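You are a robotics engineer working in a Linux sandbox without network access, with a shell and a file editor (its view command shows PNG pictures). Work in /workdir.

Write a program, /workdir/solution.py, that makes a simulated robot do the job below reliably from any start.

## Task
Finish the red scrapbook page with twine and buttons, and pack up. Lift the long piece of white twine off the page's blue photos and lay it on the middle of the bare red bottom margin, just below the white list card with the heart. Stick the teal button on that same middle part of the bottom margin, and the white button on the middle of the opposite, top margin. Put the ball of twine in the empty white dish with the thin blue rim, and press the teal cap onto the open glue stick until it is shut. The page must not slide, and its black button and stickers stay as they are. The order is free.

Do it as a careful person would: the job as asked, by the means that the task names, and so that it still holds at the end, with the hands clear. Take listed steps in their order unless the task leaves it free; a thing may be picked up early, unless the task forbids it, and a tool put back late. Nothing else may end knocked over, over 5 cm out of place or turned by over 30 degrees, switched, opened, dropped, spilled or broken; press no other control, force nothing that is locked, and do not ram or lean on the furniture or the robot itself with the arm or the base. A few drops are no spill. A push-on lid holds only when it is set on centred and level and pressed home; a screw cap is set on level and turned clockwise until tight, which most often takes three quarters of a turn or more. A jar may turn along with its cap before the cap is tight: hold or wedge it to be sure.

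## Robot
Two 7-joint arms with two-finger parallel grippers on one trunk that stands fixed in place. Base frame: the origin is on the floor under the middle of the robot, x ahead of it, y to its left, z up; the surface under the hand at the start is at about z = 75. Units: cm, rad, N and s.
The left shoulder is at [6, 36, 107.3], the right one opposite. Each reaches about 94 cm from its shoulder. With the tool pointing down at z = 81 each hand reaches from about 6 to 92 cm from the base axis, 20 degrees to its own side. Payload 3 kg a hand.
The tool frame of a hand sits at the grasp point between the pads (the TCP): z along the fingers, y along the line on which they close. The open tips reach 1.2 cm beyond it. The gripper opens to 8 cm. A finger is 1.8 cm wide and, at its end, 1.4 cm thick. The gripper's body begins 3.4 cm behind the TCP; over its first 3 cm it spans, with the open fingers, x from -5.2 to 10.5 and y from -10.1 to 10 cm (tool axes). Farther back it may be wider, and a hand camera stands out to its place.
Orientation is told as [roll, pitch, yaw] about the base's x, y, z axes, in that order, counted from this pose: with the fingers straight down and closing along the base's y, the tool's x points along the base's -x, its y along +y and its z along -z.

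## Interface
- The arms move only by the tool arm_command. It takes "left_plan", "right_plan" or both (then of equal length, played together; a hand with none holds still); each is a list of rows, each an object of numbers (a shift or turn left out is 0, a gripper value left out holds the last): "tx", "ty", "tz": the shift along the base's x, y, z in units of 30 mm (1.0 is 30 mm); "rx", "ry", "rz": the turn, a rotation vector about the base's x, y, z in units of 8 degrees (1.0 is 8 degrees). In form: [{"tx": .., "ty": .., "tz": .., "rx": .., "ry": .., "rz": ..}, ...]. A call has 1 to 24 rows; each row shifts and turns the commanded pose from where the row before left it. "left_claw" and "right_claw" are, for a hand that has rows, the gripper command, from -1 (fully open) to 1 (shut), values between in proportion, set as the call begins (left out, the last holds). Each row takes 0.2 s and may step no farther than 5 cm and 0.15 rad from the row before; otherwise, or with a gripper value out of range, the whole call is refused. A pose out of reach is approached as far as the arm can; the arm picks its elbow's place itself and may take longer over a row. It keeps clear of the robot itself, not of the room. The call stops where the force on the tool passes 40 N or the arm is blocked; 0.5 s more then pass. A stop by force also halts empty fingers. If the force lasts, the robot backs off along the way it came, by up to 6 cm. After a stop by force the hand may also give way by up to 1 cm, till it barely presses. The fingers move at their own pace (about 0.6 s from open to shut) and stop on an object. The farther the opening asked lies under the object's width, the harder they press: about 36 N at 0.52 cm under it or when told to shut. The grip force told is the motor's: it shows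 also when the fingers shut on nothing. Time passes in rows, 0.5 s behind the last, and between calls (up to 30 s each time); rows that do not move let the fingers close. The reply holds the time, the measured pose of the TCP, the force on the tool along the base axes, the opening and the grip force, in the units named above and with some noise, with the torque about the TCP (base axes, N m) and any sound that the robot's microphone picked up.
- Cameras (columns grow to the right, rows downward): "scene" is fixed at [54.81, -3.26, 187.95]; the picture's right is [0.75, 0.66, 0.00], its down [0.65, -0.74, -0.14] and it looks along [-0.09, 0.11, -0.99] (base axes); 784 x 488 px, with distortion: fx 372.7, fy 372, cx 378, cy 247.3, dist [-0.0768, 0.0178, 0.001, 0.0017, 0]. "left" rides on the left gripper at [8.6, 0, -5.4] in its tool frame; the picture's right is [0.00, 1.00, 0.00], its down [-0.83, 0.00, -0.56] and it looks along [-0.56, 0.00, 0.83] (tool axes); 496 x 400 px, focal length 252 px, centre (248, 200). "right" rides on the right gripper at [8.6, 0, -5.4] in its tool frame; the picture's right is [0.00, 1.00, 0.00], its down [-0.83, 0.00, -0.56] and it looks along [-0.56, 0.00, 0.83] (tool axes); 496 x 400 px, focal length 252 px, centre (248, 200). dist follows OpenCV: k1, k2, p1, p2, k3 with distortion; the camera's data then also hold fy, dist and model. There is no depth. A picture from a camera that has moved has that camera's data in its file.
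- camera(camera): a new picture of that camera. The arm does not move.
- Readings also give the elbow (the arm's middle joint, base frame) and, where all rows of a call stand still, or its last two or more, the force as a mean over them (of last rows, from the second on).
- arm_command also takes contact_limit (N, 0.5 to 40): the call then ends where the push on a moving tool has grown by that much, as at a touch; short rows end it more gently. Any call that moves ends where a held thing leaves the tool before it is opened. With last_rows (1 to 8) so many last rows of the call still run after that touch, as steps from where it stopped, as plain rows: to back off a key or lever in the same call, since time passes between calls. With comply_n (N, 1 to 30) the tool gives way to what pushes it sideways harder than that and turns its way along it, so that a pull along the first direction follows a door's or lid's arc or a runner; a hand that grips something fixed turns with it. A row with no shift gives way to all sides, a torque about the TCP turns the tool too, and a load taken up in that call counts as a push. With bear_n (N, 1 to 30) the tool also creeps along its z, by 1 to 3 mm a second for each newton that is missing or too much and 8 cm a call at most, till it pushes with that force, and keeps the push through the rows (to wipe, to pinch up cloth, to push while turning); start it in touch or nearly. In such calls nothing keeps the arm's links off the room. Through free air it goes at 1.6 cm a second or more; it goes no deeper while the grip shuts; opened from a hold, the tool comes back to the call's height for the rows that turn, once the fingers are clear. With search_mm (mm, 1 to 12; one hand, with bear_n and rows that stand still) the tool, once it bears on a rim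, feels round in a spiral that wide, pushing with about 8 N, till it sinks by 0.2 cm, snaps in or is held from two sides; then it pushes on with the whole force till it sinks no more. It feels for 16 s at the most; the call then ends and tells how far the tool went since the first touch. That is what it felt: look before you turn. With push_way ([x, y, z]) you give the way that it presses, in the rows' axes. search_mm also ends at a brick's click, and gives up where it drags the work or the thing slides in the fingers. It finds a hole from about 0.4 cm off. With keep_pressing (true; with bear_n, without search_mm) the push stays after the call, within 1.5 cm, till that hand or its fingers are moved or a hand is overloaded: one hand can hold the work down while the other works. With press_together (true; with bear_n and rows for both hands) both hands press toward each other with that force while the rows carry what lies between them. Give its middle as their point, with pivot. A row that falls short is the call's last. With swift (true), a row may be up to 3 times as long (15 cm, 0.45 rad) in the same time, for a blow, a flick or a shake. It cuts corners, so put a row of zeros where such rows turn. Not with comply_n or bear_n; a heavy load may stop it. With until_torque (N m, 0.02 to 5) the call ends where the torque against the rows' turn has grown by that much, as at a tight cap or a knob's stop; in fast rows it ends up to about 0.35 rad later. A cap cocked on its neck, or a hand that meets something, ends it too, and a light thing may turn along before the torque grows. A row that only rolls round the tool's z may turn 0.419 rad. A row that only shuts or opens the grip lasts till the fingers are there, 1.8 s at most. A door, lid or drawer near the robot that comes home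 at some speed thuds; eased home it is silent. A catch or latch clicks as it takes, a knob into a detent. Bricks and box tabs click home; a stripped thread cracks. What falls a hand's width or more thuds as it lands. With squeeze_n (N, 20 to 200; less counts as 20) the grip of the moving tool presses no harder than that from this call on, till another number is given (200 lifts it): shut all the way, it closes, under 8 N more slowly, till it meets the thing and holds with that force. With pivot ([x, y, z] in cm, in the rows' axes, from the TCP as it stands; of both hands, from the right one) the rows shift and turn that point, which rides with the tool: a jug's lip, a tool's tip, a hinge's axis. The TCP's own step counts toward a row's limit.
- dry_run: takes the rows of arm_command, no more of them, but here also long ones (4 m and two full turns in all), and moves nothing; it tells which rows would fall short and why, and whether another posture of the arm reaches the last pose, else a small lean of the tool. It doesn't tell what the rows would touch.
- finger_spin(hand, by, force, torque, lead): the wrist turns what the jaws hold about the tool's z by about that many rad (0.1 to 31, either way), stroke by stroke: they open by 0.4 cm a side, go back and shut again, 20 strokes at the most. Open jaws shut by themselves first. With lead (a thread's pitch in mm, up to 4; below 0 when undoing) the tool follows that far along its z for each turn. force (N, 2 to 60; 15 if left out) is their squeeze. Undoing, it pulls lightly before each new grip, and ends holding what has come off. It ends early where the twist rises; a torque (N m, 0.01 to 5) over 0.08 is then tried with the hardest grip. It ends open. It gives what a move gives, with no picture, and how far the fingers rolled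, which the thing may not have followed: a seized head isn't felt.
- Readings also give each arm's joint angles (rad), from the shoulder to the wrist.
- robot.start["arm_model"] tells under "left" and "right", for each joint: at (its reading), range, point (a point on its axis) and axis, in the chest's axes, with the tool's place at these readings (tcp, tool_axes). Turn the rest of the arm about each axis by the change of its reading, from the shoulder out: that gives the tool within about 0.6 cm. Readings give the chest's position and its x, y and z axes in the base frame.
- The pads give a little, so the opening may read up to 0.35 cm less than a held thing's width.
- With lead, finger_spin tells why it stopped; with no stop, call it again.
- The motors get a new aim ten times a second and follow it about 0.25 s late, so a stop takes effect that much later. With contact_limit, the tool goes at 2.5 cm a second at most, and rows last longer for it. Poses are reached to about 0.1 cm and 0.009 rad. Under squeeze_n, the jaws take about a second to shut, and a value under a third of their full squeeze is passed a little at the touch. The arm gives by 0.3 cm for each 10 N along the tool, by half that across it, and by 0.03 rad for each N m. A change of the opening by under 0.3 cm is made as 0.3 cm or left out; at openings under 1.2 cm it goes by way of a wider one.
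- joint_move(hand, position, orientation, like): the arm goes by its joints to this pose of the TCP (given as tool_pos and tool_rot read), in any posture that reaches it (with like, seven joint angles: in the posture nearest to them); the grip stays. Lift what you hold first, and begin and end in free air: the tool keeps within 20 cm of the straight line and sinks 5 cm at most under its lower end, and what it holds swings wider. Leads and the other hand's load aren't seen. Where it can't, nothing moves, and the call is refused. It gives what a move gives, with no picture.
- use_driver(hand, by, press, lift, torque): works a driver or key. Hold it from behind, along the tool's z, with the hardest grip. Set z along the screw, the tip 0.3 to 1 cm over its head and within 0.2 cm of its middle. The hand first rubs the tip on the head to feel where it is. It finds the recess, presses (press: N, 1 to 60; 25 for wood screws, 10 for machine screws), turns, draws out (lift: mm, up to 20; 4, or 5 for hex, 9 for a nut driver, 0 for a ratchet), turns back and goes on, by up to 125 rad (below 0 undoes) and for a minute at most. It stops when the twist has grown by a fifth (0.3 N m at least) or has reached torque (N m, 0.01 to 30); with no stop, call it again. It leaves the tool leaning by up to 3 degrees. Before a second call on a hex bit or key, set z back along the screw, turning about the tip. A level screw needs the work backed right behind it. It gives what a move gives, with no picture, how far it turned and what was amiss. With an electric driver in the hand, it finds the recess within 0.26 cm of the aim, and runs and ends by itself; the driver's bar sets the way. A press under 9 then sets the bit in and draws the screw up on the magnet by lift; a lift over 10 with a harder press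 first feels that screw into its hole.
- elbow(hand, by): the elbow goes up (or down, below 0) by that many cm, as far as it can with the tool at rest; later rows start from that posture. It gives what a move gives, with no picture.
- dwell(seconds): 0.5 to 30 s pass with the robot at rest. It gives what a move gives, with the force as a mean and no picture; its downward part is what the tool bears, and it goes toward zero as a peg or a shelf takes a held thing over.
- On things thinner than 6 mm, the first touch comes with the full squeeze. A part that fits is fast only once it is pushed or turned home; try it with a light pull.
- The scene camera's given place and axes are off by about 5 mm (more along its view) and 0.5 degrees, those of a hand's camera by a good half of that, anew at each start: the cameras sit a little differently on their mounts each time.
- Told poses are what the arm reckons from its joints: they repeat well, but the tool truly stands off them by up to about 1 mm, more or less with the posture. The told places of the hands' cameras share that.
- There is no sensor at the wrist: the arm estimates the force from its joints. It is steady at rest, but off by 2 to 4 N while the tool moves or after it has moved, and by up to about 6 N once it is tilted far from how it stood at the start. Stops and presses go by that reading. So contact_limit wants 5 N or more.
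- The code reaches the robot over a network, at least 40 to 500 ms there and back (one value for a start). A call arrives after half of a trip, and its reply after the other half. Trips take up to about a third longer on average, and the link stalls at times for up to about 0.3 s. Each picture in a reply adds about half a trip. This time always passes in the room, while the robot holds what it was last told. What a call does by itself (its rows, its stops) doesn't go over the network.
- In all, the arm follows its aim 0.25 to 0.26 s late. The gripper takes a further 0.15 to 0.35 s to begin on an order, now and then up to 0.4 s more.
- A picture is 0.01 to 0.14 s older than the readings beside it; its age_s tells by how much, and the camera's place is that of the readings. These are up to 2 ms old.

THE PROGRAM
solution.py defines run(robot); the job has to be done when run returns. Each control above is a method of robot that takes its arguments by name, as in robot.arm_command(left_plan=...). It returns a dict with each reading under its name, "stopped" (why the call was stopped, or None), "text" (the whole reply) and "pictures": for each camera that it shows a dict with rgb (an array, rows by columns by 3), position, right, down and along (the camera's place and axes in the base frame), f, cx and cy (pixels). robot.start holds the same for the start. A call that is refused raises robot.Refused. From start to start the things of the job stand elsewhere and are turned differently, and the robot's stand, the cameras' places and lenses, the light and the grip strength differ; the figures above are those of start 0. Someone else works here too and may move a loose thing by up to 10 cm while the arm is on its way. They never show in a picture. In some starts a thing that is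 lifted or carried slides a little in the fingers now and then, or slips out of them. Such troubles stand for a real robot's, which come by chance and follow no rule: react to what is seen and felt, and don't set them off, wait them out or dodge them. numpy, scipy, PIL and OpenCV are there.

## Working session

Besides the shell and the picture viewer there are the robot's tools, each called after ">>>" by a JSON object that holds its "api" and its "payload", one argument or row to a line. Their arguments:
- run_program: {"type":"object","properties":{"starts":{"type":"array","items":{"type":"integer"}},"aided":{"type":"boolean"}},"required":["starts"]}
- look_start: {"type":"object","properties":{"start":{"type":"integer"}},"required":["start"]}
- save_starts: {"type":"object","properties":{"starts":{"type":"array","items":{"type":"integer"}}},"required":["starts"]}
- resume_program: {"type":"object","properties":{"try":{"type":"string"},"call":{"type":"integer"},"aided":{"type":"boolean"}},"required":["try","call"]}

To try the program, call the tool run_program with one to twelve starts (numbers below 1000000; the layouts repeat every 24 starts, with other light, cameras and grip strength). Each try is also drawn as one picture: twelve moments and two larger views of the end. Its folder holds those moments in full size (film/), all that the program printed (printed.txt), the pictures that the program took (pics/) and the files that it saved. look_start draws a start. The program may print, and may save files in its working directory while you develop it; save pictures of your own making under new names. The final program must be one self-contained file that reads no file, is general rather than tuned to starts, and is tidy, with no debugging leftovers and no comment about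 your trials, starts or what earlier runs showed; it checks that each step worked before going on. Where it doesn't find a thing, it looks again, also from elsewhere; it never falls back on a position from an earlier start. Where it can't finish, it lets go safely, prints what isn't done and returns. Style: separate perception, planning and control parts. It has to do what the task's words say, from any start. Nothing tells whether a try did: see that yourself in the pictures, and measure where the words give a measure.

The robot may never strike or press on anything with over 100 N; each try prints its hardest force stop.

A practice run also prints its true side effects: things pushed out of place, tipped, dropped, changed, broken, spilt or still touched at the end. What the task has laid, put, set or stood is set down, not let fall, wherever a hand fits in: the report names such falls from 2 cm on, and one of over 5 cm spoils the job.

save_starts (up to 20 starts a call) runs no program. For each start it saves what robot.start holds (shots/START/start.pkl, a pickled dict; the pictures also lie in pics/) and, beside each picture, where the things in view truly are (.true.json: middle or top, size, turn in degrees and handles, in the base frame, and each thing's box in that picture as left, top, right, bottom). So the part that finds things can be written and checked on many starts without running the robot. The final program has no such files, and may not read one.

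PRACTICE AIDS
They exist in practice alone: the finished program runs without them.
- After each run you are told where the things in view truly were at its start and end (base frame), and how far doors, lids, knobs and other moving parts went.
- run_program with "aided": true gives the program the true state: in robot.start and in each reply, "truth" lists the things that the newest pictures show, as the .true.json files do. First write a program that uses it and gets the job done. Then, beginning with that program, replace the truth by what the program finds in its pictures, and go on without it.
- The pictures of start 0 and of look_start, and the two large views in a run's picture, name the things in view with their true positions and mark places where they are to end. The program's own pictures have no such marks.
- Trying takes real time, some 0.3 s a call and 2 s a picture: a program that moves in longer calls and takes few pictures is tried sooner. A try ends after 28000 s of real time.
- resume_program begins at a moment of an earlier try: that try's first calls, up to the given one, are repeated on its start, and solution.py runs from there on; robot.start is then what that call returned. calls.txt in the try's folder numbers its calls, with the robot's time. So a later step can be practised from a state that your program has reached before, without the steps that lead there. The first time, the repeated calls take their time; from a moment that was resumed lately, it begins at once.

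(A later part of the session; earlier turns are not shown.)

```bash
cd /workdir && cat src/3_plan* src/4_control*
```

```text
# ======================================================================================
# Planning
# ======================================================================================

class Pose(namedtuple("Pose", "xyz yaw tilt")):
    """A pose of a hand whose fingers close along a level line.

    The camera is on the side opposite to the heading `yaw`; `tilt` leans the tips toward it.
    """

    @property
    def rotation(self):
        return Rotation.from_euler("yz", [self.tilt, self.yaw])

    @property
    def axes(self):
        return tool_axes(self.rotation)

    def at_height(self, height):
        return self._replace(xyz=at(self.xyz, height))

    def over(self, xy):
        return self._replace(xyz=at(xy, self.xyz[2]))

    def shifted(self, by):
        return self.over(self.xyz[:2] + by)

    def raised(self, by):
        return self._replace(xyz=self.xyz + by * UP)

    def steps_to(self, goal, pace, turn):
        """The poses on the straight way to a goal, no more than a pace and a turn apart."""
        angle = np.hypot(goal.yaw - self.yaw, goal.tilt - self.tilt)
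        count = int(np.ceil(max(distance(self.xyz, goal.xyz) / pace, angle / turn, 1)))
        return [Pose(*(a + (b - a) * k / count for a, b in zip(self, goal))) for k in range(1, count + 1)]


SAFE_HEIGHT = TABLE + 15.0      # with the TCP this high, the hand passes over all that is in its way
LEVEL_VIEW = 0.6                # the tilt at which the camera looks straight down


class Reach:
    """Where an arm gets to, reckoned from the place of its wrist and the roll of its hand."""

    NEAREST, FARTHEST = 22.0, 70.3          # from the shoulder to the wrist
    WRIST_BEHIND, WRIST_ASIDE = 20.7, 8.8   # from the TCP to the wrist
    UPPER_ARM, FOREARM, KINK = 32.7, 39.3, 0.21     # the forearm's axis dips by KINK under its line
    ACROSS = 24.0                           # how far the hand may go on the other arm's side

    def __init__(self, shoulder, roll_range):
        self.shoulder, self.side = shoulder, np.sign(shoulder[1])
        self.roll_middle, self.roll_half = -np.mean(roll_range), np.ptp(roll_range) / 2

    def azimuth(self, xy):
        return np.arctan2(xy[1] - self.shoulder[1], xy[0] - self.shoulder[0])

    def span(self, xy):
        return distance(xy[:2], self.shoulder[:2])

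    def unwound(self, pose):
        """The same pose with its yaw counted so that the wrist can roll there."""
        middle = self.azimuth(pose.xyz) + self.roll_middle
        return pose._replace(yaw=middle + wrapped(pose.yaw - middle))

    def slack(self, pose):
        """About how many cm a pose lies within the arm's reach; below 0 out of it."""
        fingers = pose.axes[:, 2]
        flange = pose.xyz - self.WRIST_BEHIND * fingers - self.shoulder
        aside = flange - (flange @ fingers) * fingers
        wrist = flange - self.WRIST_ASIDE * aside / np.linalg.norm(aside)
        stretch = np.linalg.norm(wrist)
        roll = abs(pose.yaw - self.azimuth(pose.xyz) - self.roll_middle)
        return min(stretch - self.NEAREST, self.FARTHEST - stretch, 12 * (self._bend(wrist, fingers) - 0.1),
                   20 * (self.roll_half - 0.3 - roll), self.side * pose.xyz[1] + self.ACROSS)

    def _bend(self, wrist, fingers):
        """How far the hand is bent down from the forearm. A straight wrist would flip over."""
        stretch, level = np.linalg.norm(wrist), np.linalg.norm(wrist[:2])
        cosine = (stretch ** 2 + self.FOREARM ** 2 - self.UPPER_ARM ** 2) / (2 * stretch * self.FOREARM)
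        pitch = np.arctan2(wrist[2], level) - np.arccos(min(cosine, 1.0)) - self.KINK
        return np.append(np.sin(pitch) * wrist[:2] / level, -np.cos(pitch)) @ fingers

    def slack_above(self, pose):
        """The least slack on the way straight up from a pose to the safe height."""
        return min(self.slack(pose.at_height(z)) for z in np.linspace(pose.xyz[2], SAFE_HEIGHT, 3))

    def swing(self, start, goal):
        """The poses on an arc round the shoulder from one pose to another."""
        ends = np.array([(self.span(p.xyz), self.azimuth(p.xyz), p.xyz[2], p.yaw, p.tilt)
                         for p in (start, goal)])
        count = int(np.ceil(abs(ends[1, 1] - ends[0, 1]) / 0.3 + 1e-6))
        return [Pose(at(self.shoulder[:2] + span * heading(azimuth), z), yaw, tilt)
                for span, azimuth, z, yaw, tilt in np.linspace(*ends, count + 1)[1:]]

    def viewpoint(self, xy, height, along=None):
        """A pose that has the camera that high, looking straight down on a place or near it.

        If it can, the hand lies along the given heading, either way.
        """
        inward = -heading(self.azimuth(xy))
        for back in np.arange(0, 40, 2.0):
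            rated = []
            for turn in wrapped(np.arange(16) * np.pi / 8):
                yaw = self.azimuth(xy) + turn
                pose = Pose(at(xy + back * inward + 0.08 * height * heading(yaw), TABLE + height),
                            yaw, LEVEL_VIEW)
                pose = self.unwound(pose._replace(xyz=pose.xyz - pose.axes @ HandCamera.SEAT))
                awry = 0.0 if along is None else abs(np.sin(yaw - along))
                rated.append((min(self.slack_above(pose), 3.0) - 0.3 * abs(turn) - awry, pose))
            merit, pose = max(rated, key=lambda pair: pair[0])
            if merit > 0.5:
                break
        return pose

    def rest_pose(self):
        return Pose(self.shoulder + (32.0, 14.0 * self.side, 1.0), 0.0, 0.0)


Obstacle = namedtuple("Obstacle", "xy radius top")      # an upright cylinder on the table


def box_points(*sides):
    return np.array(list(itertools.product(
        *(np.linspace(low, high, int(np.ceil((high - low) / 1.2)) + 1) for low, high in sides))))


HAND_BODY = np.vstack([box_points(*box) for box in (
    ((-1.9, 1.9), (-10.1, 10.1), (-5.0, -3.4)), ((-3.1, 3.1), (-10.1, 10.1), (-10.7, -5.5)),
    ((-5.2, -2.9), (-1.6, 1.6), (-8.3, -4.3)), ((-4.5, 4.5), (-4.5, 4.5), (-14.0, -10.7)),
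    ((7.0, 10.7), (-1.9, 1.9), (-8.6, -4.7)), ((3.0, 8.0), (-1.0, 1.0), (-10.0, -7.0)))])
FINGER = np.vstack([box_points((-0.9, 0.9), (0.0, 1.4), (-0.5, TIP)),
                    box_points((-1.2, 1.2), (0.0, 2.7), (-3.4, -0.8))])


def hand_points(opening):
    """Points (tool axes) that fill the hand."""
    finger = FINGER + (0, opening / 2, 0)
    return np.vstack([HAND_BODY, finger, finger * (1, -1, 1)])


def clearance(pose, points, obstacles):
    """The least gap between obstacles and points that ride with the hand."""
    points = pose.xyz + points @ pose.axes.T
    return min((np.maximum(distance(points[:, :2], o.xy) - o.radius, points[:, 2] - o.top).min()
                for o in obstacles), default=np.inf)


def tip_depth(tilt):
    """How far the lowest edge of the fingertips lies under the TCP."""
    return TIP * np.cos(tilt) + 0.9 * abs(np.sin(tilt))


def fingertips_on(point, yaw, tilt):
    """The pose that has the lowest part of the fingertips on a point."""
    pose = Pose(point + tip_depth(tilt) * UP, yaw, tilt)
    return pose.shifted(-(pose.axes @ (-0.75 * min(tilt / 0.4, 1), 0, TIP))[:2])


# How each thing is held: the opening to go round it, the squeeze, the opening that it reads
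# when held, and how far it is lifted at the least.
Grasp = namedtuple("Grasp", "opening squeeze width lift")
GRASPS = {
    "ball": Grasp(OPEN, 20, 6.3, 4.0),
    "cap": Grasp(4.6, 25, 2.4, 9.4),
    "teal button": Grasp(4.0, 25, 2.2, 2.0),
    "white button": Grasp(4.6, 25, 2.9, 2.0),
}
HOVER = {"ball": 6.0, "cap": 5.0, "teal button": 5.0, "white button": 5.0}
CAP_HOLD = 3.0          # the TCP's height over the foot of the held cap
TIP_GAP = 0.08          # the fingertips' height over the foot of a held button


def holding_pose(name, foot, yaw, tilt):
    """The pose of a hand that holds a thing whose foot has its middle at that point."""
    if name == "cap":
        return Pose(foot + CAP_HOLD * UP, yaw, tilt)
    if name == "ball":
        pose = Pose(foot + SIZES["ball"].height / 2 * UP, yaw, tilt)
        return pose._replace(xyz=pose.xyz - 0.85 * pose.axes[:, 2])
    return fingertips_on(foot + TIP_GAP * UP, yaw, tilt)


def best_hold(reach, name, spots, tilt, obstacles):
    """The best pose of that tilt to hold a thing at one of the spots, with its merit.

    A spot is a foot, what it costs to use it, and the yaw that suits it (None: any).
    """
    points, best = hand_points(GRASPS[name].opening), (-np.inf, None, None)
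    for foot, cost, suits in spots:
        for turn in np.arange(24) * np.pi / 12:
            pose = reach.unwound(holding_pose(name, foot, reach.azimuth(foot) + turn, tilt))
            slack = reach.slack_above(pose)
            merit = 0.35 * min(slack, 2.5) - cost - 0.1 * abs(wrapped(turn)) - 0.3 * tilt * abs(np.sin(turn))
            if suits is not None:
                merit -= 0.5 * abs(np.sin(pose.yaw - suits))
            if slack > 0 and merit + 2 > best[0]:
                room = clearance(pose, points, obstacles)
                if room > 0.2 and merit + min(room, 2) > best[0]:
                    best = merit + min(room, 2), pose, foot
    return best


Transfer = namedtuple("Transfer", "side pick place goal")


def plan_transfers(reaches, name, foot, spots, pick_obstacles, place_obstacles):
    """Ways to take a thing upright from where it stands to one of the spots, the best first."""
    rated = []
    for (side, reach), tilt in itertools.product(reaches.items(), (0.0, 0.3, 0.45, 0.6, 0.7)):
        first, pick, _ = best_hold(reach, name, [(foot, 0.0, None)], tilt, pick_obstacles)
        if pick is not None:
            second, place, goal = best_hold(reach, name, spots, tilt, place_obstacles)
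            if place is not None:
                hides_stick = name == "cap" and tilt > 0.5
                merit = first + second - 2.0 * tilt - 0.01 * reach.span(foot) - 3.0 * hides_stick
                rated.append((merit, Transfer(side, pick, place, goal)))
    return [transfer for _, transfer in sorted(rated, key=lambda pair: -pair[0])]


def carry_route(reach, name, start, goal, pick, obstacles):
    """The lowest clear way for a held thing, from over one pose to over another."""
    radius = SIZES[name].radius
    foot = pick.xyz - holding_pose(name, np.zeros(3), pick.yaw, pick.tilt).xyz
    rim = (at(foot[:2] + radius * compass(16), foot[2]) - pick.xyz) @ pick.axes
    points = np.vstack([hand_points(2 * radius), rim])
    for height in np.arange(pick.xyz[2] + GRASPS[name].lift, SAFE_HEIGHT + 4):
        route = [start.at_height(height)] + reach.swing(start.at_height(height), goal.at_height(height))
        poses = [pose for a, b in zip(route, route[1:]) for pose in a.steps_to(b, 1.5, 0.15)]
        ends = min(clearance(pose, points, obstacles) for pose in (route[0], route[-1]))
        if min(clearance(pose, points, obstacles) for pose in poses) >= min(1.5, ends) - 1e-6:
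            break
    return route


def top_margin_spots(page):
    """The middle of the top margin and, for an arm that does not reach it, places near it."""
    offsets = [(0, 0)] + [(-0.3 * step, side * step) for step in (0.7, 1.4, 2.0, 2.6, 3.2, 3.8)
                          for side in (-1, 1)]
    return [(at(page.place(TOP_MARGIN.middle + offset), PAGE_TOP), 1.2 * abs(offset[1]), None)
            for offset in offsets]


def button_spot(page, twine):
    """The most central place on the bottom margin that the twine leaves for the teal button.

    Gives the place and the gap there between the button and the twine.
    """
    radius = SIZES["teal button"].radius
    offsets = np.array(list(itertools.product(
        *(np.linspace(-half, half, 41) for half in BOTTOM_MARGIN.half - (radius - 0.2, radius)))))
    places = page.place(BOTTOM_MARGIN.middle + offsets)
    gaps = distance(places[:, None], twine[None]).min(axis=1) - radius - 0.1
    best = (4 * np.minimum(gaps, 0.35) - np.linalg.norm(offsets / BOTTOM_MARGIN.half, axis=1)).argmax()
    return places[best], gaps[best]


# The twine is springy and keeps its bends. Taken near its middle and drawn along as it is let
# down, it lies in a narrow loop; parts that stray from the margin are then moved one by one.
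PINCH_FROM_END = 9.0
TWINE_LIFT = 13.0
LAY_RUN = 8.5           # how far the hand goes along the margin as it sinks
LAY_END = np.array([0.4, -2.2])     # where it lets go, from the margin's middle
LAY_TURN = 0.0
PINCH_FLIP = 0.0
PINCH_OPENING = 1.0
PINCH_TIPS = box_points((-1.0, 1.0), (-2.0, 2.0), (TIP, TIP))


def pinches(page, twine, obstacles):
    """Where the fingertips get down on either side of the twine.

    Gives the point's index, the pose at table height, and whether they also meet another strand.
    """
    for index in range(4, len(twine) - 4, 2):
        along = twine[index - 4] - twine[index + 4]
        pose = Pose(at(twine[index - 2:index + 3].mean(axis=0), TABLE + TIP),
                    np.arctan2(along[1], along[0]), 0.0)
        tips = pose.xyz + PINCH_TIPS @ pose.axes.T
        off_mat = page.outside(PHOTO_MAT, tips)
        if (min(page.outside(patch, tips).min() for patch in KEEP_OFF) > 0.1
                and (off_mat.min() > 0.1 or off_mat.max() < 0)
                and clearance(pose, hand_points(PINCH_OPENING), obstacles) > 0.2):
            others = twine[np.abs(np.arange(len(twine)) - index) * TRACE_STEP > 2.0]
            near = np.abs((others - pose.xyz[:2]) @ pose.axes[:2, :2]) < PINCH_TIPS.max(axis=0)[:2]
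            yield index, pose, near.all(axis=1).any()


def lay_route(page, start):
    """The poses that take the twine, lifted at a place, along the bottom margin and lay it there."""
    yaw, end = page.angle + np.pi / 2 + LAY_TURN, BOTTOM_MARGIN.middle + LAY_END
    corner, first = (end[0], page.local(start)[1]), end + (0, LAY_RUN)
    stations = ((corner, TWINE_LIFT), (first, TWINE_LIFT), (first, TWINE_LIFT - 2.2), (end, 0.7), (end, 0.3))
    return [Pose(at(page.place(local), TABLE + TIP + height), yaw, 0.0) for local, height in stations]


def twine_side(reaches, page):
    """The arm that gets both to the photos and along the bottom margin."""
    def slack(side):
        photos = Pose(at(page.place(PHOTOS.middle), TABLE + TIP), page.angle, 0.0)
        return min(reaches[side].slack(reaches[side].unwound(pose))
                   for pose in [photos] + lay_route(page, photos.xyz))

    return max(("right", "left"), key=lambda side: min(slack(side), 2.0))


def plan_lift(reach, page, twine, obstacles):
    """The pose that pinches the twine for lifting it whole, or None."""
    if page.local(twine[0])[0] < page.local(twine[-1])[0]:
        twine = twine[::-1]
    rated = [(abs(index * TRACE_STEP - PINCH_FROM_END) + 4 * crowded + turn,
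              reach.unwound(pose._replace(yaw=pose.yaw + turn + PINCH_FLIP)))
             for index, pose, crowded in pinches(page, twine, obstacles) for turn in (0, np.pi)]
    rated = [(cost, pose) for cost, pose in rated if reach.slack_above(pose) > 0]
    return min(rated, key=lambda pair: pair[0])[1] if rated else None


def twine_give(twine, index, stiffness=400.0):
    """How each point of the lying twine follows fingers that shift (x, y) and turn one of them.

    The twine bends so as to drag little over the paper. The result is points by 2 by 3.
    """
    count = len(twine)
    swings = (twine[:, None] - twine[None])[..., ::-1] * (-1, 1)        # of a point, about a point
    away = np.arange(count) - index
    beyond = (away[:, None] * away[None] > away[None] ** 2) & (np.abs(away[None]) * TRACE_STEP > 0.7)
    bending = (swings * beyond[..., None]).transpose(0, 2, 1).reshape(2 * count, count)
    rigid = np.dstack([np.tile(np.eye(2), (count, 1, 1)), swings[:, index]]).reshape(2 * count, 3)
    bends = np.linalg.solve(bending.T @ bending + stiffness * np.eye(count), -bending.T @ rigid)
    return (rigid + bending @ bends).reshape(count, 2, 3)


def untidiness(page, twines, spot):
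    """How far lines stray from the bottom margin, and into the room for the button at a spot."""
    beyond = np.abs(page.local(twines) - BOTTOM_MARGIN.middle) - (BOTTOM_MARGIN.half - 0.4)
    stray = np.linalg.norm(np.maximum(beyond, 0) * (1.0, 0.6), axis=-1)
    crowding = np.maximum(SIZES["teal button"].radius + 0.45 - distance(twines, spot), 0)
    return stray.mean(axis=-1) + 0.2 * stray.max(axis=-1) + 0.3 * crowding.max(axis=-1)


def twine_is_on_margin(page, twine, share):
    """Whether that share of the twine, and its middle, lie on the bottom margin."""
    return (page.outside(BOTTOM_MARGIN, twine.mean(axis=0)) < -0.8
            and (page.outside(BOTTOM_MARGIN, twine) < 0.1).mean() >= share)


def twine_is_tidy(page, twine):
    return (twine_is_on_margin(page, twine, 0.9) and page.covers(twine).all()
            and button_spot(page, twine)[1] > 0.15)


def plan_nudge(reach, page, twine, obstacles, missed):
    """The poses between which a short move tidies the twine most, or None if none helps.

    `missed` are places where the fingers have got no hold of it.
    """
    steps = np.arange(-3.0, 3.1, 0.4)
    moves = np.array([(*(shift @ page.axes), turn) for shift in itertools.product(steps, steps)
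                      for turn in (-0.5, -0.25, 0.0, 0.25, 0.5)])
    effort = 0.02 * np.linalg.norm(moves * (1, 1, 3), axis=1)
    spot = button_spot(page, twine)[0]
    best, least = None, untidiness(page, twine, spot) - 0.02
    for index, pose, crowded in pinches(page, twine, obstacles):
        moved = twine + np.einsum("pij,mj->mpi", twine_give(twine, index), moves)
        costs = untidiness(page, moved, spot) + effort + 0.15 * crowded
        if costs.min() < least and all(distance(pose.xyz[:2], xy) > 1.0 for xy in missed):
            move = moves[costs.argmin()]
            ways = [reach.unwound(pose._replace(yaw=pose.yaw + turn)) for turn in (0, np.pi)]
            ways = [(start, start.shifted(move[:2])._replace(yaw=start.yaw + move[2])) for start in ways]
            way = max(ways, key=lambda poses: min(map(reach.slack_above, poses)))
            if min(map(reach.slack_above, way)) > 0:
                best, least = way, costs.min()
    return best


# ======================================================================================
# Control
# ======================================================================================

class Trouble(Exception):
    """A step did not go as planned; it may be tried again."""


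class Arm:
    """One arm with its gripper and camera.

    Rows are steps from the pose last commanded, so the arm keeps `base`, where it takes that
    pose to be. `aim` is where the hand is meant to be.
    """

    FAST, CARRY, SLOW, CREEP = 4.5, 2.0, 0.7, 0.07      # cm a row

    def __init__(self, robot, side):
        self.robot, self.side, self.reading = robot, side, robot.start
        model = robot.start["arm_model"][side]
        self.reach = Reach(np.add(robot.start["chest position"], model["point"][0]), model["range"][-1])
        self.easy_posture = model["at"]
        self.aim = self._rebase()
        seat = self.aim.xyz + tool_axes(self.base_rotation) @ HandCamera.SEAT
        self.camera = HandCamera(np.array(robot.start["pictures"][side]["position"]) - seat)

    def read(self, name):
        return np.array(self.reading[f"{self.side}_{name}"], float)

    @property
    def opening(self):
        return float(self.read("grip_width"))

    def _rebase(self):
        """Goes on from the pose that the arm reads, and gives it."""
        self.base_rotation = Rotation.from_euler("xyz", self.read("tool_rot"))
        matrix = self.base_rotation.as_matrix()
        self.base = self.reach.unwound(Pose(self.read("tool_pos"), np.arctan2(-matrix[0, 1], matrix[1, 1]),
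                                            np.arctan2(-matrix[2, 0], matrix[2, 2])))
        return self.base

    def _rows(self, poses, pace, turn):
        rows, last, rotation = [], self.base, self.base_rotation
        for goal in poses:
            for pose in last.steps_to(goal, pace, turn):
                shift = (pose.xyz - last.xyz) / 3
                spin = np.degrees((pose.rotation * rotation.inv()).as_rotvec()) / 8
                rows.append(dict(zip(("tx", "ty", "tz", "rx", "ry", "rz"), map(float, (*shift, *spin)))))
                last, rotation = pose, pose.rotation
        return rows

    def _call(self, control, **arguments):
        try:
            return control(**arguments)
        except self.robot.Refused as refusal:
            raise Trouble(f"the robot refused: {refusal}") from refusal

    def _command(self, rows, **options):
        self.reading = self._call(self.robot.arm_command, **{f"{self.side}_plan": rows}, **options)
        return self.reading["stopped"]

    def _follow(self, poses, pace, rest, **options):
        """Plays the rows through these poses. Gives why it was stopped, or None."""
        rows = self._rows(poses, pace, 0.14 if pace >= self.CARRY else 0.08) + [{}] * rest
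        for first in range(0, len(rows), 24):
            stopped = self._command(rows[first:first + 24], **options)
            if stopped:
                self.aim = self._rebase()
                return stopped
        self.aim, self.base, self.base_rotation = poses[-1], poses[-1], poses[-1].rotation
        return None

    def reaches(self, *poses):
        """Whether the arm can go through these poses from where it is."""
        reply = self._call(self.robot.dry_run, **{f"{self.side}_plan": self._rows(poses, 40.0, 0.7)[:24]})
        return "fall short" not in reply["text"]

    def move(self, *poses, pace=FAST, **options):
        """Moves through poses in free air, and settles at the last."""
        stopped = self._follow(poses, pace, 2, **options)
        stands = self._rebase()
        turned = (self.base_rotation * self.aim.rotation.inv()).magnitude()
        if stopped or distance(stands.xyz, self.aim.xyz) > 0.5 or turned > 0.05:
            self.aim = stands
            raise Trouble(f"the {self.side} hand did not get to {np.round(poses[-1].xyz, 1)}: "
                          f"{stopped or 'it fell short'}")

    def travel(self, goal):
        """Goes to a pose; unless that is close, by way of the safe height."""
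        start = self.aim
        if distance(start.xyz, goal.xyz) < 1.5 and abs(goal.yaw - start.yaw) < 0.1:
            return self.move(goal, pace=self.SLOW)
        up, over = (pose.at_height(max(pose.xyz[2], SAFE_HEIGHT)) for pose in (start, goal))
        return self.move(up, *self.reach.swing(up, over), goal)

    def descend(self, pose):
        """Goes down to a pose among things, ready to stop at a touch."""
        self.move(pose, pace=0.4, contact_limit=8.0)

    def lower_to_touch(self, lowest):
        """Creeps down till it touches. Gives the TCP's height then, or None."""
        stopped = self._follow([self.aim.at_height(lowest)], self.CREEP, 0, contact_limit=5.0)
        return float(self.aim.xyz[2]) if stopped else None

    def press(self, force):
        """Presses straight down for a moment on what it touches. Gives the TCP's height then."""
        self._command([{}] * 8, bear_n=force, push_way=[0.0, 0.0, -1.0])
        self.aim = self._rebase()
        return float(self.aim.xyz[2])

    def back_off(self, height):
        """Rises by about so much after a touch or a push."""
        self._follow([self.aim.raised(height)], self.SLOW, 2)
        self.aim = self._rebase()

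    def go_to_rest(self):
        """Goes to the pose of rest; from a twisted posture, by the joints."""
        rest = self.reach.rest_pose()
        try:
            self.travel(rest)
        except Trouble:
            self.back_off(max(rest.xyz[2] - self.aim.xyz[2], 0.5))
            self.reading = self._call(self.robot.joint_move, hand=self.side, position=rest.xyz.tolist(),
                                      orientation=[0.0, 0.0, 0.0], like=self.easy_posture)
            self.aim = self._rebase()

    def grip(self, opening, squeeze=200):
        """Sets the fingers and gives the opening that they come to."""
        self._command([{}], squeeze_n=squeeze, **{f"{self.side}_claw": float(1 - 2 * opening / OPEN)})
        return self.opening

    def picture(self):
        return self._call(self.robot.camera, camera=self.side)["pictures"][self.side]

    def look(self):
        return View(self.picture(), self.camera, self.opening)
```

```bash
cd /workdir && cat src/5_job*
```

```text
# ======================================================================================
# The job
# ======================================================================================

class Job:
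    """Keeps what is known of the table, and does the steps."""

    TRIES = 4
    NUDGES = 6
    SURVEY = {"left": ((38, 45), (54, 45), (54, 18), (38, 18)),
              "right": ((38, -8), (54, -8), (54, -32), (38, -32))}

    def __init__(self, robot):
        self.arms = {side: Arm(robot, side) for side in ("left", "right")}
        self.reaches = {side: arm.reach for side, arm in self.arms.items()}
        self.working = None     # the arm that is not at rest
        self.held = None        # the name of the thing in its hand, and the pose that picked it
        self.places = {}        # where each loose thing was last seen
        self.page = None
        self.earlier = {}       # charts of parts of the page from before the twine was moved
        self.twine = None       # the twine's line as last seen
        self.missed = []        # places where the fingers got no hold of it
        self.laid = {}          # how each button was brought to its margin
        self.pressed = set()

    # ---- getting about

    def use(self, side):
        """Gives that arm, with the other one out of its way."""
        if self.working is not self.arms[side]:
            self.rest()
        self.working = self.arms[side]
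        return self.working

    def rest(self):
        for arm in self.arms.values():
            if distance(arm.aim.xyz, arm.reach.rest_pose().xyz) > 2:
                arm.go_to_rest()
        self.working = None

    def arm_for(self, xy):
        if self.working and self.working.reach.side * xy[1] > -10:
            return self.working
        return self.use("left" if xy[1] > 5 else "right")

    def obstacles(self, *without):
        tops = {"ball": DISH_FLOOR + SIZES["ball"].height}
        if "cap" not in self.places:
            tops["stick"] = TABLE + CAP_SEAT + SIZES["cap"].height
        return [Obstacle(xy, SIZES[name].radius + 0.1, tops.get(name, TABLE + SIZES[name].height))
                for name, xy in self.places.items() if name not in without]

    def foot(self, name):
        """The middle of a thing's underside, where it was last seen."""
        xy = self.places[name]
        if name == "ball" and distance(xy, self.places.get("dish", np.inf)) < 3:
            return at(xy, DISH_FLOOR)
        return at(xy, PAGE_TOP if self.page and self.page.covers(xy) else TABLE)

    # ---- looking

    def look_down_on(self, xy, height, arm=None, along=None):
        arm = arm or self.arm_for(xy)
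        arm.travel(arm.reach.viewpoint(xy, height, along))
        if arm.opening < OPEN - 0.5:
            arm.grip(OPEN)
        return arm.look()

    def survey(self):
        """Views of the near part of the table, for which the cameras are calibrated."""
        views = []
        for side, stands in self.SURVEY.items():
            arm, pictures = self.use(side), []
            arm.grip(OPEN)
            for xy in stands:
                arm.travel(arm.reach.viewpoint(np.array(xy), 30))
                pictures.append(arm.picture())
            arm.camera.calibrate(pictures)
            views += [View(picture, arm.camera, OPEN) for picture in pictures]
        return views

    def note(self, names, views):
        """Notes where the views show these things."""
        for name in names:
            self.places.pop(name, None)
            xy = most_agreed([s for view in views for s in find(name, view, view.origin[:2], 28)])
            if xy is not None:
                self.places[name] = xy

    def search(self, name):
        """Looks for a thing round where it was last seen, and then all over."""
        if name in self.places:
            last = self.places[name]
            self.note([name], [self.look_down_on(np.maximum(last + offset, (28, -np.inf)), 26)
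                               for offset in ((-4, 0), (3, 7), (3, -7))])
        if name not in self.places:
            self.note([name], self.survey())
        if name not in self.places:
            raise Trouble(f"the {name} is not to be seen")

    def inspect(self, name):
        """Looks at a thing from close above, and searches for it if it is not there."""
        for _ in range(3):
            if name in self.places:
                view = self.look_down_on(self.places[name], 14 + SIZES[name].height)
                seen = find(name, view, self.places[name], 3.0, self.foot(name)[2])
                if seen:
                    self.places[name] = seen[0].xy
                    return
            self.search(name)
        raise Trouble(f"the {name} does not show from close by")

    def page_view(self, patch):
        arm = self.use(twine_side(self.reaches, self.page))
        return self.look_down_on(self.page.place(patch.middle), 18, arm, self.page.angle)

    def locate_page(self):
        """Finds the page from high above, and then its exact place from close by."""
        near = np.array([68.0, 0.0])
        for offset in ((0, 0), (0, 0), (-6, 4), (-6, -4), (0, 18), (0, -18)):
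            overview = self.look_down_on(near + offset, 40)
            middle, page = find_page(overview)
            if page:
                break
            near = near if middle is None else middle
        else:
            raise Trouble("the page is not to be seen")
        self.page = page
        view = self.page_view(BOTTOM_MARGIN)
        shift = drift(*(page_chart(each, page, BOTTOM_MARGIN) for each in (view, overview)))
        self.page = Page(page.place(shift), page.angle)
        self.earlier["margin"] = page_chart(view, self.page, BOTTOM_MARGIN)

    # ---- picking, carrying and setting down

    def choose_transfer(self, name, spots, target):
        transfers = plan_transfers(self.reaches, name, self.foot(name), spots,
                                   self.obstacles(name), self.obstacles(name, target))
        for transfer in transfers[:4]:
            arm = self.use(transfer.side)
            hover = transfer.pick.raised(HOVER[name])
            arm.travel(hover)
            above = transfer.place.at_height(SAFE_HEIGHT)
            if arm.reaches(transfer.pick, hover, *arm.reach.swing(hover, above), transfer.place):
                return transfer
        raise Trouble(f"no hand can take the {name} to its place")

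    def approach(self, name, spots, target):
        """Hovers over a thing till two looks agree on its place. Gives the way to take it."""
        transfer, steady = None, False
        for _ in range(10):
            if name not in self.places:
                self.search(name)
            if transfer is None:
                transfer, steady = self.choose_transfer(name, spots, target), False
                self.working.grip(GRASPS[name].opening)
            arm, expected = self.working, self.places[name]
            seen = find(name, arm.look(), expected, 2.0, self.foot(name)[2])
            if not seen:
                self.search(name)
                transfer = None
                continue
            self.places[name], shift = seen[0].xy, seen[0].xy - expected
            transfer = transfer._replace(pick=transfer.pick.shifted(shift))
            if steady and np.linalg.norm(shift) < 0.15:
                return transfer
            arm.travel(transfer.pick.raised(HOVER[name]))
            transfer, steady = transfer if np.linalg.norm(shift) < 1 else None, True
        raise Trouble(f"the {name} was not seen at rest")

    def holds(self, name):
        return abs(self.working.opening - GRASPS[name].width) < 0.25 * GRASPS[name].width

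    def pick_up(self, name, spots, target=None):
        """Takes a thing and carries it over the best of the spots. Gives the way chosen."""
        transfer = self.approach(name, spots, target)
        arm, pick = self.working, transfer.pick
        if name.endswith("button"):
            arm.descend(pick.raised(1.0))
            touch = arm.lower_to_touch(pick.xyz[2] - 0.6)
            if touch is None or touch > pick.xyz[2] + 0.25:
                raise Trouble(f"the fingertips did not come down beside the {name}")
            arm.back_off(TIP_GAP)
        else:
            arm.descend(pick)
        arm.grip(0.0, GRASPS[name].squeeze)
        if not self.holds(name):
            raise Trouble(f"the fingers shut to {arm.opening:.1f} cm, not on the {name}")
        self.held = name, pick
        self.carry(transfer.place, target)
        return transfer

    def carry(self, goal, target=None):
        arm, (name, pick) = self.working, self.held
        route = carry_route(arm.reach, name, arm.aim, goal, pick, self.obstacles(name, target))
        arm.move(route[0], pace=arm.SLOW)
        if self.holds(name):
            arm.move(*route[1:], pace=arm.CARRY)
        if not self.holds(name):
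            raise Trouble(f"the {name} slipped out of the fingers")

    def set_down(self, height):
        """Lowers the held thing till it bears, which is expected at that height of the TCP."""
        arm = self.working
        if arm.aim.xyz[2] > height + 2.5:
            arm.descend(arm.aim.at_height(height + 2.0))
        touch = arm.lower_to_touch(height - 1.0)
        if touch is None:
            raise Trouble(f"the {self.held[0]} met nothing to stand on")
        return touch

    def let_go(self):
        arm, (name, _) = self.working, self.held
        arm.grip(min(arm.opening + 1.0, OPEN) if name.endswith("button") else GRASPS[name].opening)
        self.held, self.places[name] = None, arm.aim.xyz[:2]
        arm.move(arm.aim.raised(HOVER[name]), pace=arm.SLOW)

    def put_back(self):
        """Sets down what the hand still holds, where it was picked up."""
        if self.held and self.holds(self.held[0]):
            pick = self.held[1]
            self.carry(pick)
            self.set_down(pick.xyz[2])
            self.let_go()

    def withdraw(self):
        """Lets go, low over what is under the hand, and takes the hand up."""
        arm = self.working
        if arm is None:
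            return
        if self.held:
            if self.holds(self.held[0]):
                arm.lower_to_touch(self.held[1].xyz[2] - 0.5)
            self.places[self.held[0]], self.held = arm.aim.xyz[:2], None
        arm.grip(min(arm.opening + 1.0, OPEN))
        arm.back_off(max(SAFE_HEIGHT - arm.aim.xyz[2], 1.0))

    # ---- the ball

    def ball_is_packed(self):
        if "dish" not in self.places:
            return False
        view = self.look_down_on(self.places["dish"], 24)
        dish = find_dish(view, self.places["dish"], 11, least_seen=0.6, empty=False)
        ball = dish and find("ball", view, dish[0].xy, 2.0, DISH_FLOOR)
        if ball:
            self.places.update(dish=dish[0].xy, ball=ball[0].xy)
        return bool(ball)

    def pack_ball(self):
        self.inspect("dish")
        transfer = self.pick_up("ball", [(at(self.places["dish"], DISH_FLOOR), 0.0, None)], "dish")
        arm = self.working
        view = arm.look()
        ball = arm.aim.xyz + transfer.goal - transfer.place.xyz
        view.hide(cylinder(ball, UP, SIZES["ball"].radius, 0.5, SIZES["ball"].height - 0.5))
        seen = find_dish(view, ball[:2], 3.0, least_seen=0.3)
        if not seen:
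            raise Trouble("the dish is not under the ball")
        self.places["dish"] = seen[0].xy
        arm.travel(arm.aim.shifted(seen[0].xy - ball[:2]))
        self.set_down(transfer.place.xyz[2])
        self.let_go()

    # ---- the glue stick

    def stick_is_shut(self):
        if "stick" not in self.pressed:
            return False
        view = self.look_down_on(self.places["stick"] + (3, 6), 24)
        seen = [s for s in find_upright(SHUT_STICK_SHAPE, view, self.places["stick"], 11) if s.score > 0.75]
        if seen:
            self.places["stick"] = max(seen, key=lambda s: s.score).xy
        return bool(seen)

    def line_up_cap(self):
        """Brings the held cap close over the stick. Gives the TCP's height when it is home."""
        arm, foot = self.working, -CAP_HOLD * UP
        for count in range(8):
            view = arm.look()
            cap = find_held_cap(view, view.tcp + foot)
            if cap is None:
                raise Trouble("the cap does not show between the fingers")
            foot = cap - view.tcp
            view.hide(cylinder(cap, UP, SIZES["cap"].radius + 0.05, 0.0, SIZES["cap"].height))
            seen = find("stick", view, cap[:2], 3.0)
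            if not seen:
                raise Trouble("the stick is not under the cap")
            self.places["stick"] = seen[0].xy
            miss = seen[0].xy - cap[:2]
            if count and np.linalg.norm(miss) < 0.04 + 0.015 * count:
                return TABLE + CAP_SEAT - foot[2]
            arm.travel(arm.aim.shifted(miss).at_height(TABLE + SIZES["stick"].height + 0.6 - foot[2]))
        raise Trouble("the cap did not come to rest over the stick")

    def shut_stick(self):
        self.pressed.discard("stick")
        self.inspect("stick")
        self.pick_up("cap", [(at(self.places["stick"], TABLE + CAP_SEAT), 0.0, None)], "stick")
        arm = self.working
        home = self.line_up_cap()
        touch = arm.lower_to_touch(home - 0.5)
        if touch is None or touch > home + 0.8:
            raise Trouble("the cap did not go over the neck of the stick")
        if arm.press(15.0) > home + 0.3:
            raise Trouble("the cap did not go home")
        arm.back_off(0.7)
        self.let_go()
        self.places.pop("cap")
        self.pressed.add("stick")

    # ---- the twine

    def find_twine(self):
        """Looks for the twine where the page has changed, and else on the photos."""
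        self.twine = None
        if "photos" in self.earlier:
            chart = page_chart(self.page_view(BOTTOM_MARGIN), self.page, BOTTOM_MARGIN)
            self.twine = find_laid_twine(chart, self.earlier["margin"])
        if self.twine is None:
            view = self.page_view(PHOTOS)
            chart = page_chart(view, self.page, PHOTOS)
            if "photos" in self.earlier:
                self.twine = find_laid_twine(chart, self.earlier["photos"])
            if self.twine is None:
                self.twine = find_twine_on_photos(view, self.page)
            self.earlier.setdefault("photos", chart)
        if self.twine is None:
            raise Trouble("the twine is not to be seen")
        return self.twine

    def pinch(self, pose):
        """Takes the twine between the fingertips. Gives the TCP's height there."""
        arm = self.working
        arm.travel(pose.raised(2.5))
        arm.grip(PINCH_OPENING)
        arm.descend(pose.raised(1.0))
        touch = arm.lower_to_touch(pose.xyz[2] - 0.5)
        if touch is None:
            raise Trouble("the fingertips did not come down beside the twine")
        if not self.page.covers(pose.xyz + PINCH_TIPS @ pose.axes.T).all():
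            arm.back_off(0.06)      # one finger alone would drag the page
        arm.grip(0.0)
        return touch

    def release_twine(self):
        self.working.grip(PINCH_OPENING)
        self.working.back_off(3.0)

    def carry_twine(self):
        """Lifts the twine whole and lays it along the bottom margin."""
        arm = self.working
        pose = plan_lift(arm.reach, self.page, self.twine, self.obstacles())
        if pose is None:
            raise Trouble("the fingers do not get at the twine")
        self.pinch(pose)
        route = [arm.reach.unwound(each) for each in lay_route(self.page, pose.xyz)]
        arm.move(arm.aim.at_height(route[0].xyz[2]), pace=1.0)
        arm.move(*route[:2], pace=1.5)
        arm.move(*route[2:], pace=arm.SLOW)
        self.release_twine()
        self.missed = []

    def nudge_twine(self, start, goal):
        """Moves a part of the twine a little way, close above the page."""
        height = max(self.pinch(start), TABLE + TIP)
        self.working.move(start.at_height(height + 0.45), goal.at_height(height + 0.45),
                          goal.at_height(height + 0.2), pace=0.4)
        self.release_twine()

    def twine_is_laid(self):
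        return "photos" in self.earlier and twine_is_on_margin(self.page, self.find_twine(), 0.7)

    def lay_twine(self):
        if self.page is None:
            self.locate_page()
        if self.page.outside(BOTTOM_MARGIN, self.find_twine()).mean() > 1.5:
            self.carry_twine()
            self.find_twine()
        for _ in range(self.NUDGES):
            if twine_is_tidy(self.page, self.twine) or self.page.outside(BOTTOM_MARGIN, self.twine).mean() > 3:
                break
            way = plan_nudge(self.working.reach, self.page, self.twine, self.obstacles(), self.missed)
            if way is None:
                break
            self.nudge_twine(*way)
            if distance(self.find_twine(), way[0].xyz[:2]).min() < 0.15:
                self.missed.append(way[0].xyz[:2])

    # ---- the buttons

    def button_lies_on(self, name, margin):
        """Looks for a button where it was laid, and tells whether it is on its margin."""
        if name not in self.laid:
            return False
        transfer = self.laid[name]
        arm = self.use(transfer.side)
        for height in (HOVER[name], HOVER[name] + 4):
            arm.travel(transfer.place.raised(height))
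            arm.grip(GRASPS[name].opening)
            seen = find(name, arm.look(), transfer.goal[:2], 3.0, PAGE_TOP)
            if seen:
                self.places[name] = seen[0].xy
                return self.page.outside(margin, seen[0].xy) < -0.2
        return False

    def button_is_stuck(self, name, margin):
        return name in self.pressed and self.button_lies_on(name, margin)

    def lay_button(self, name, margin):
        if margin is TOP_MARGIN:
            spots = top_margin_spots(self.page)
        else:
            xy = (self.page.place(margin.middle) if self.twine is None
                  else button_spot(self.page, self.twine)[0])
            spots = [(at(xy, PAGE_TOP), 0.0, self.page.angle)]
        transfer = self.pick_up(name, spots)
        self.set_down(transfer.place.xyz[2])
        self.let_go()
        self.laid[name] = transfer

    def stick_button(self, name, margin):
        self.pressed.discard(name)
        if self.page is None:
            self.locate_page()
        if not self.button_lies_on(name, margin):
            self.laid.pop(name, None)
            self.lay_button(name, margin)
            if not self.button_lies_on(name, margin):
                raise Trouble(f"the {name} does not lie on its margin")
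        arm = self.working
        top = fingertips_on(at(self.places[name], PAGE_TOP + SIZES[name].height), arm.aim.yaw, arm.aim.tilt)
        arm.grip(0.0)
        arm.descend(top.raised(1.0))
        if arm.lower_to_touch(top.xyz[2] - 0.8) is None:
            raise Trouble(f"the fingertips did not meet the {name}")
        arm.press(10.0)
        arm.back_off(4.0)
        self.pressed.add(name)

    # ---- all of it

    def safely(self, aim, action):
        """Gives what an action gives, or False after trouble, with the hands made safe."""
        try:
            return action()
        except Trouble as trouble:
            print(f"To {aim}: {trouble}.")
        for remedy in (self.put_back, self.withdraw, self.rest):
            try:
                remedy()
            except Trouble as trouble:
                print(f"In getting clear: {trouble}.")
        return False

    def attempt(self, aim, do, is_done):
        """Does a step till it is seen to be done. Tells whether it is."""
        def do_and_check():
            do()
            return is_done()

        return any(self.safely(aim, do_and_check) for _ in range(self.TRIES))

    def page_slide(self):
        """How far the page has slid since it was found."""
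        chart = page_chart(self.page_view(BOTTOM_MARGIN), self.page, BOTTOM_MARGIN)
        return np.linalg.norm(drift(chart, self.earlier["margin"], 3.0))

    def run(self):
        steps = [("put the ball in the dish", self.pack_ball, self.ball_is_packed),
                 ("shut the glue stick", self.shut_stick, self.stick_is_shut),
                 ("lay the twine", self.lay_twine, self.twine_is_laid)]
        steps += [(f"stick on the {name}", partial(self.stick_button, name, margin),
                   partial(self.button_is_stuck, name, margin))
                  for name, margin in (("teal button", BOTTOM_MARGIN), ("white button", TOP_MARGIN))]
        self.safely("look over the table", lambda: self.note(SIZES, self.survey()))
        for step in steps:
            self.attempt(*step)
        undone = [aim for aim, do, is_done in steps[::-1]
                  if not (self.safely(aim, is_done) or self.attempt(aim, do, is_done))]
        if self.earlier and self.safely("check the page", self.page_slide) > 1.0:
            undone.append("keep the page from sliding")
        self.safely("take the hands away", self.rest)
        print("Not done: " + "; ".join(undone) + "." if undone else "All done.")


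def run(robot):
    Job(robot).run()
```

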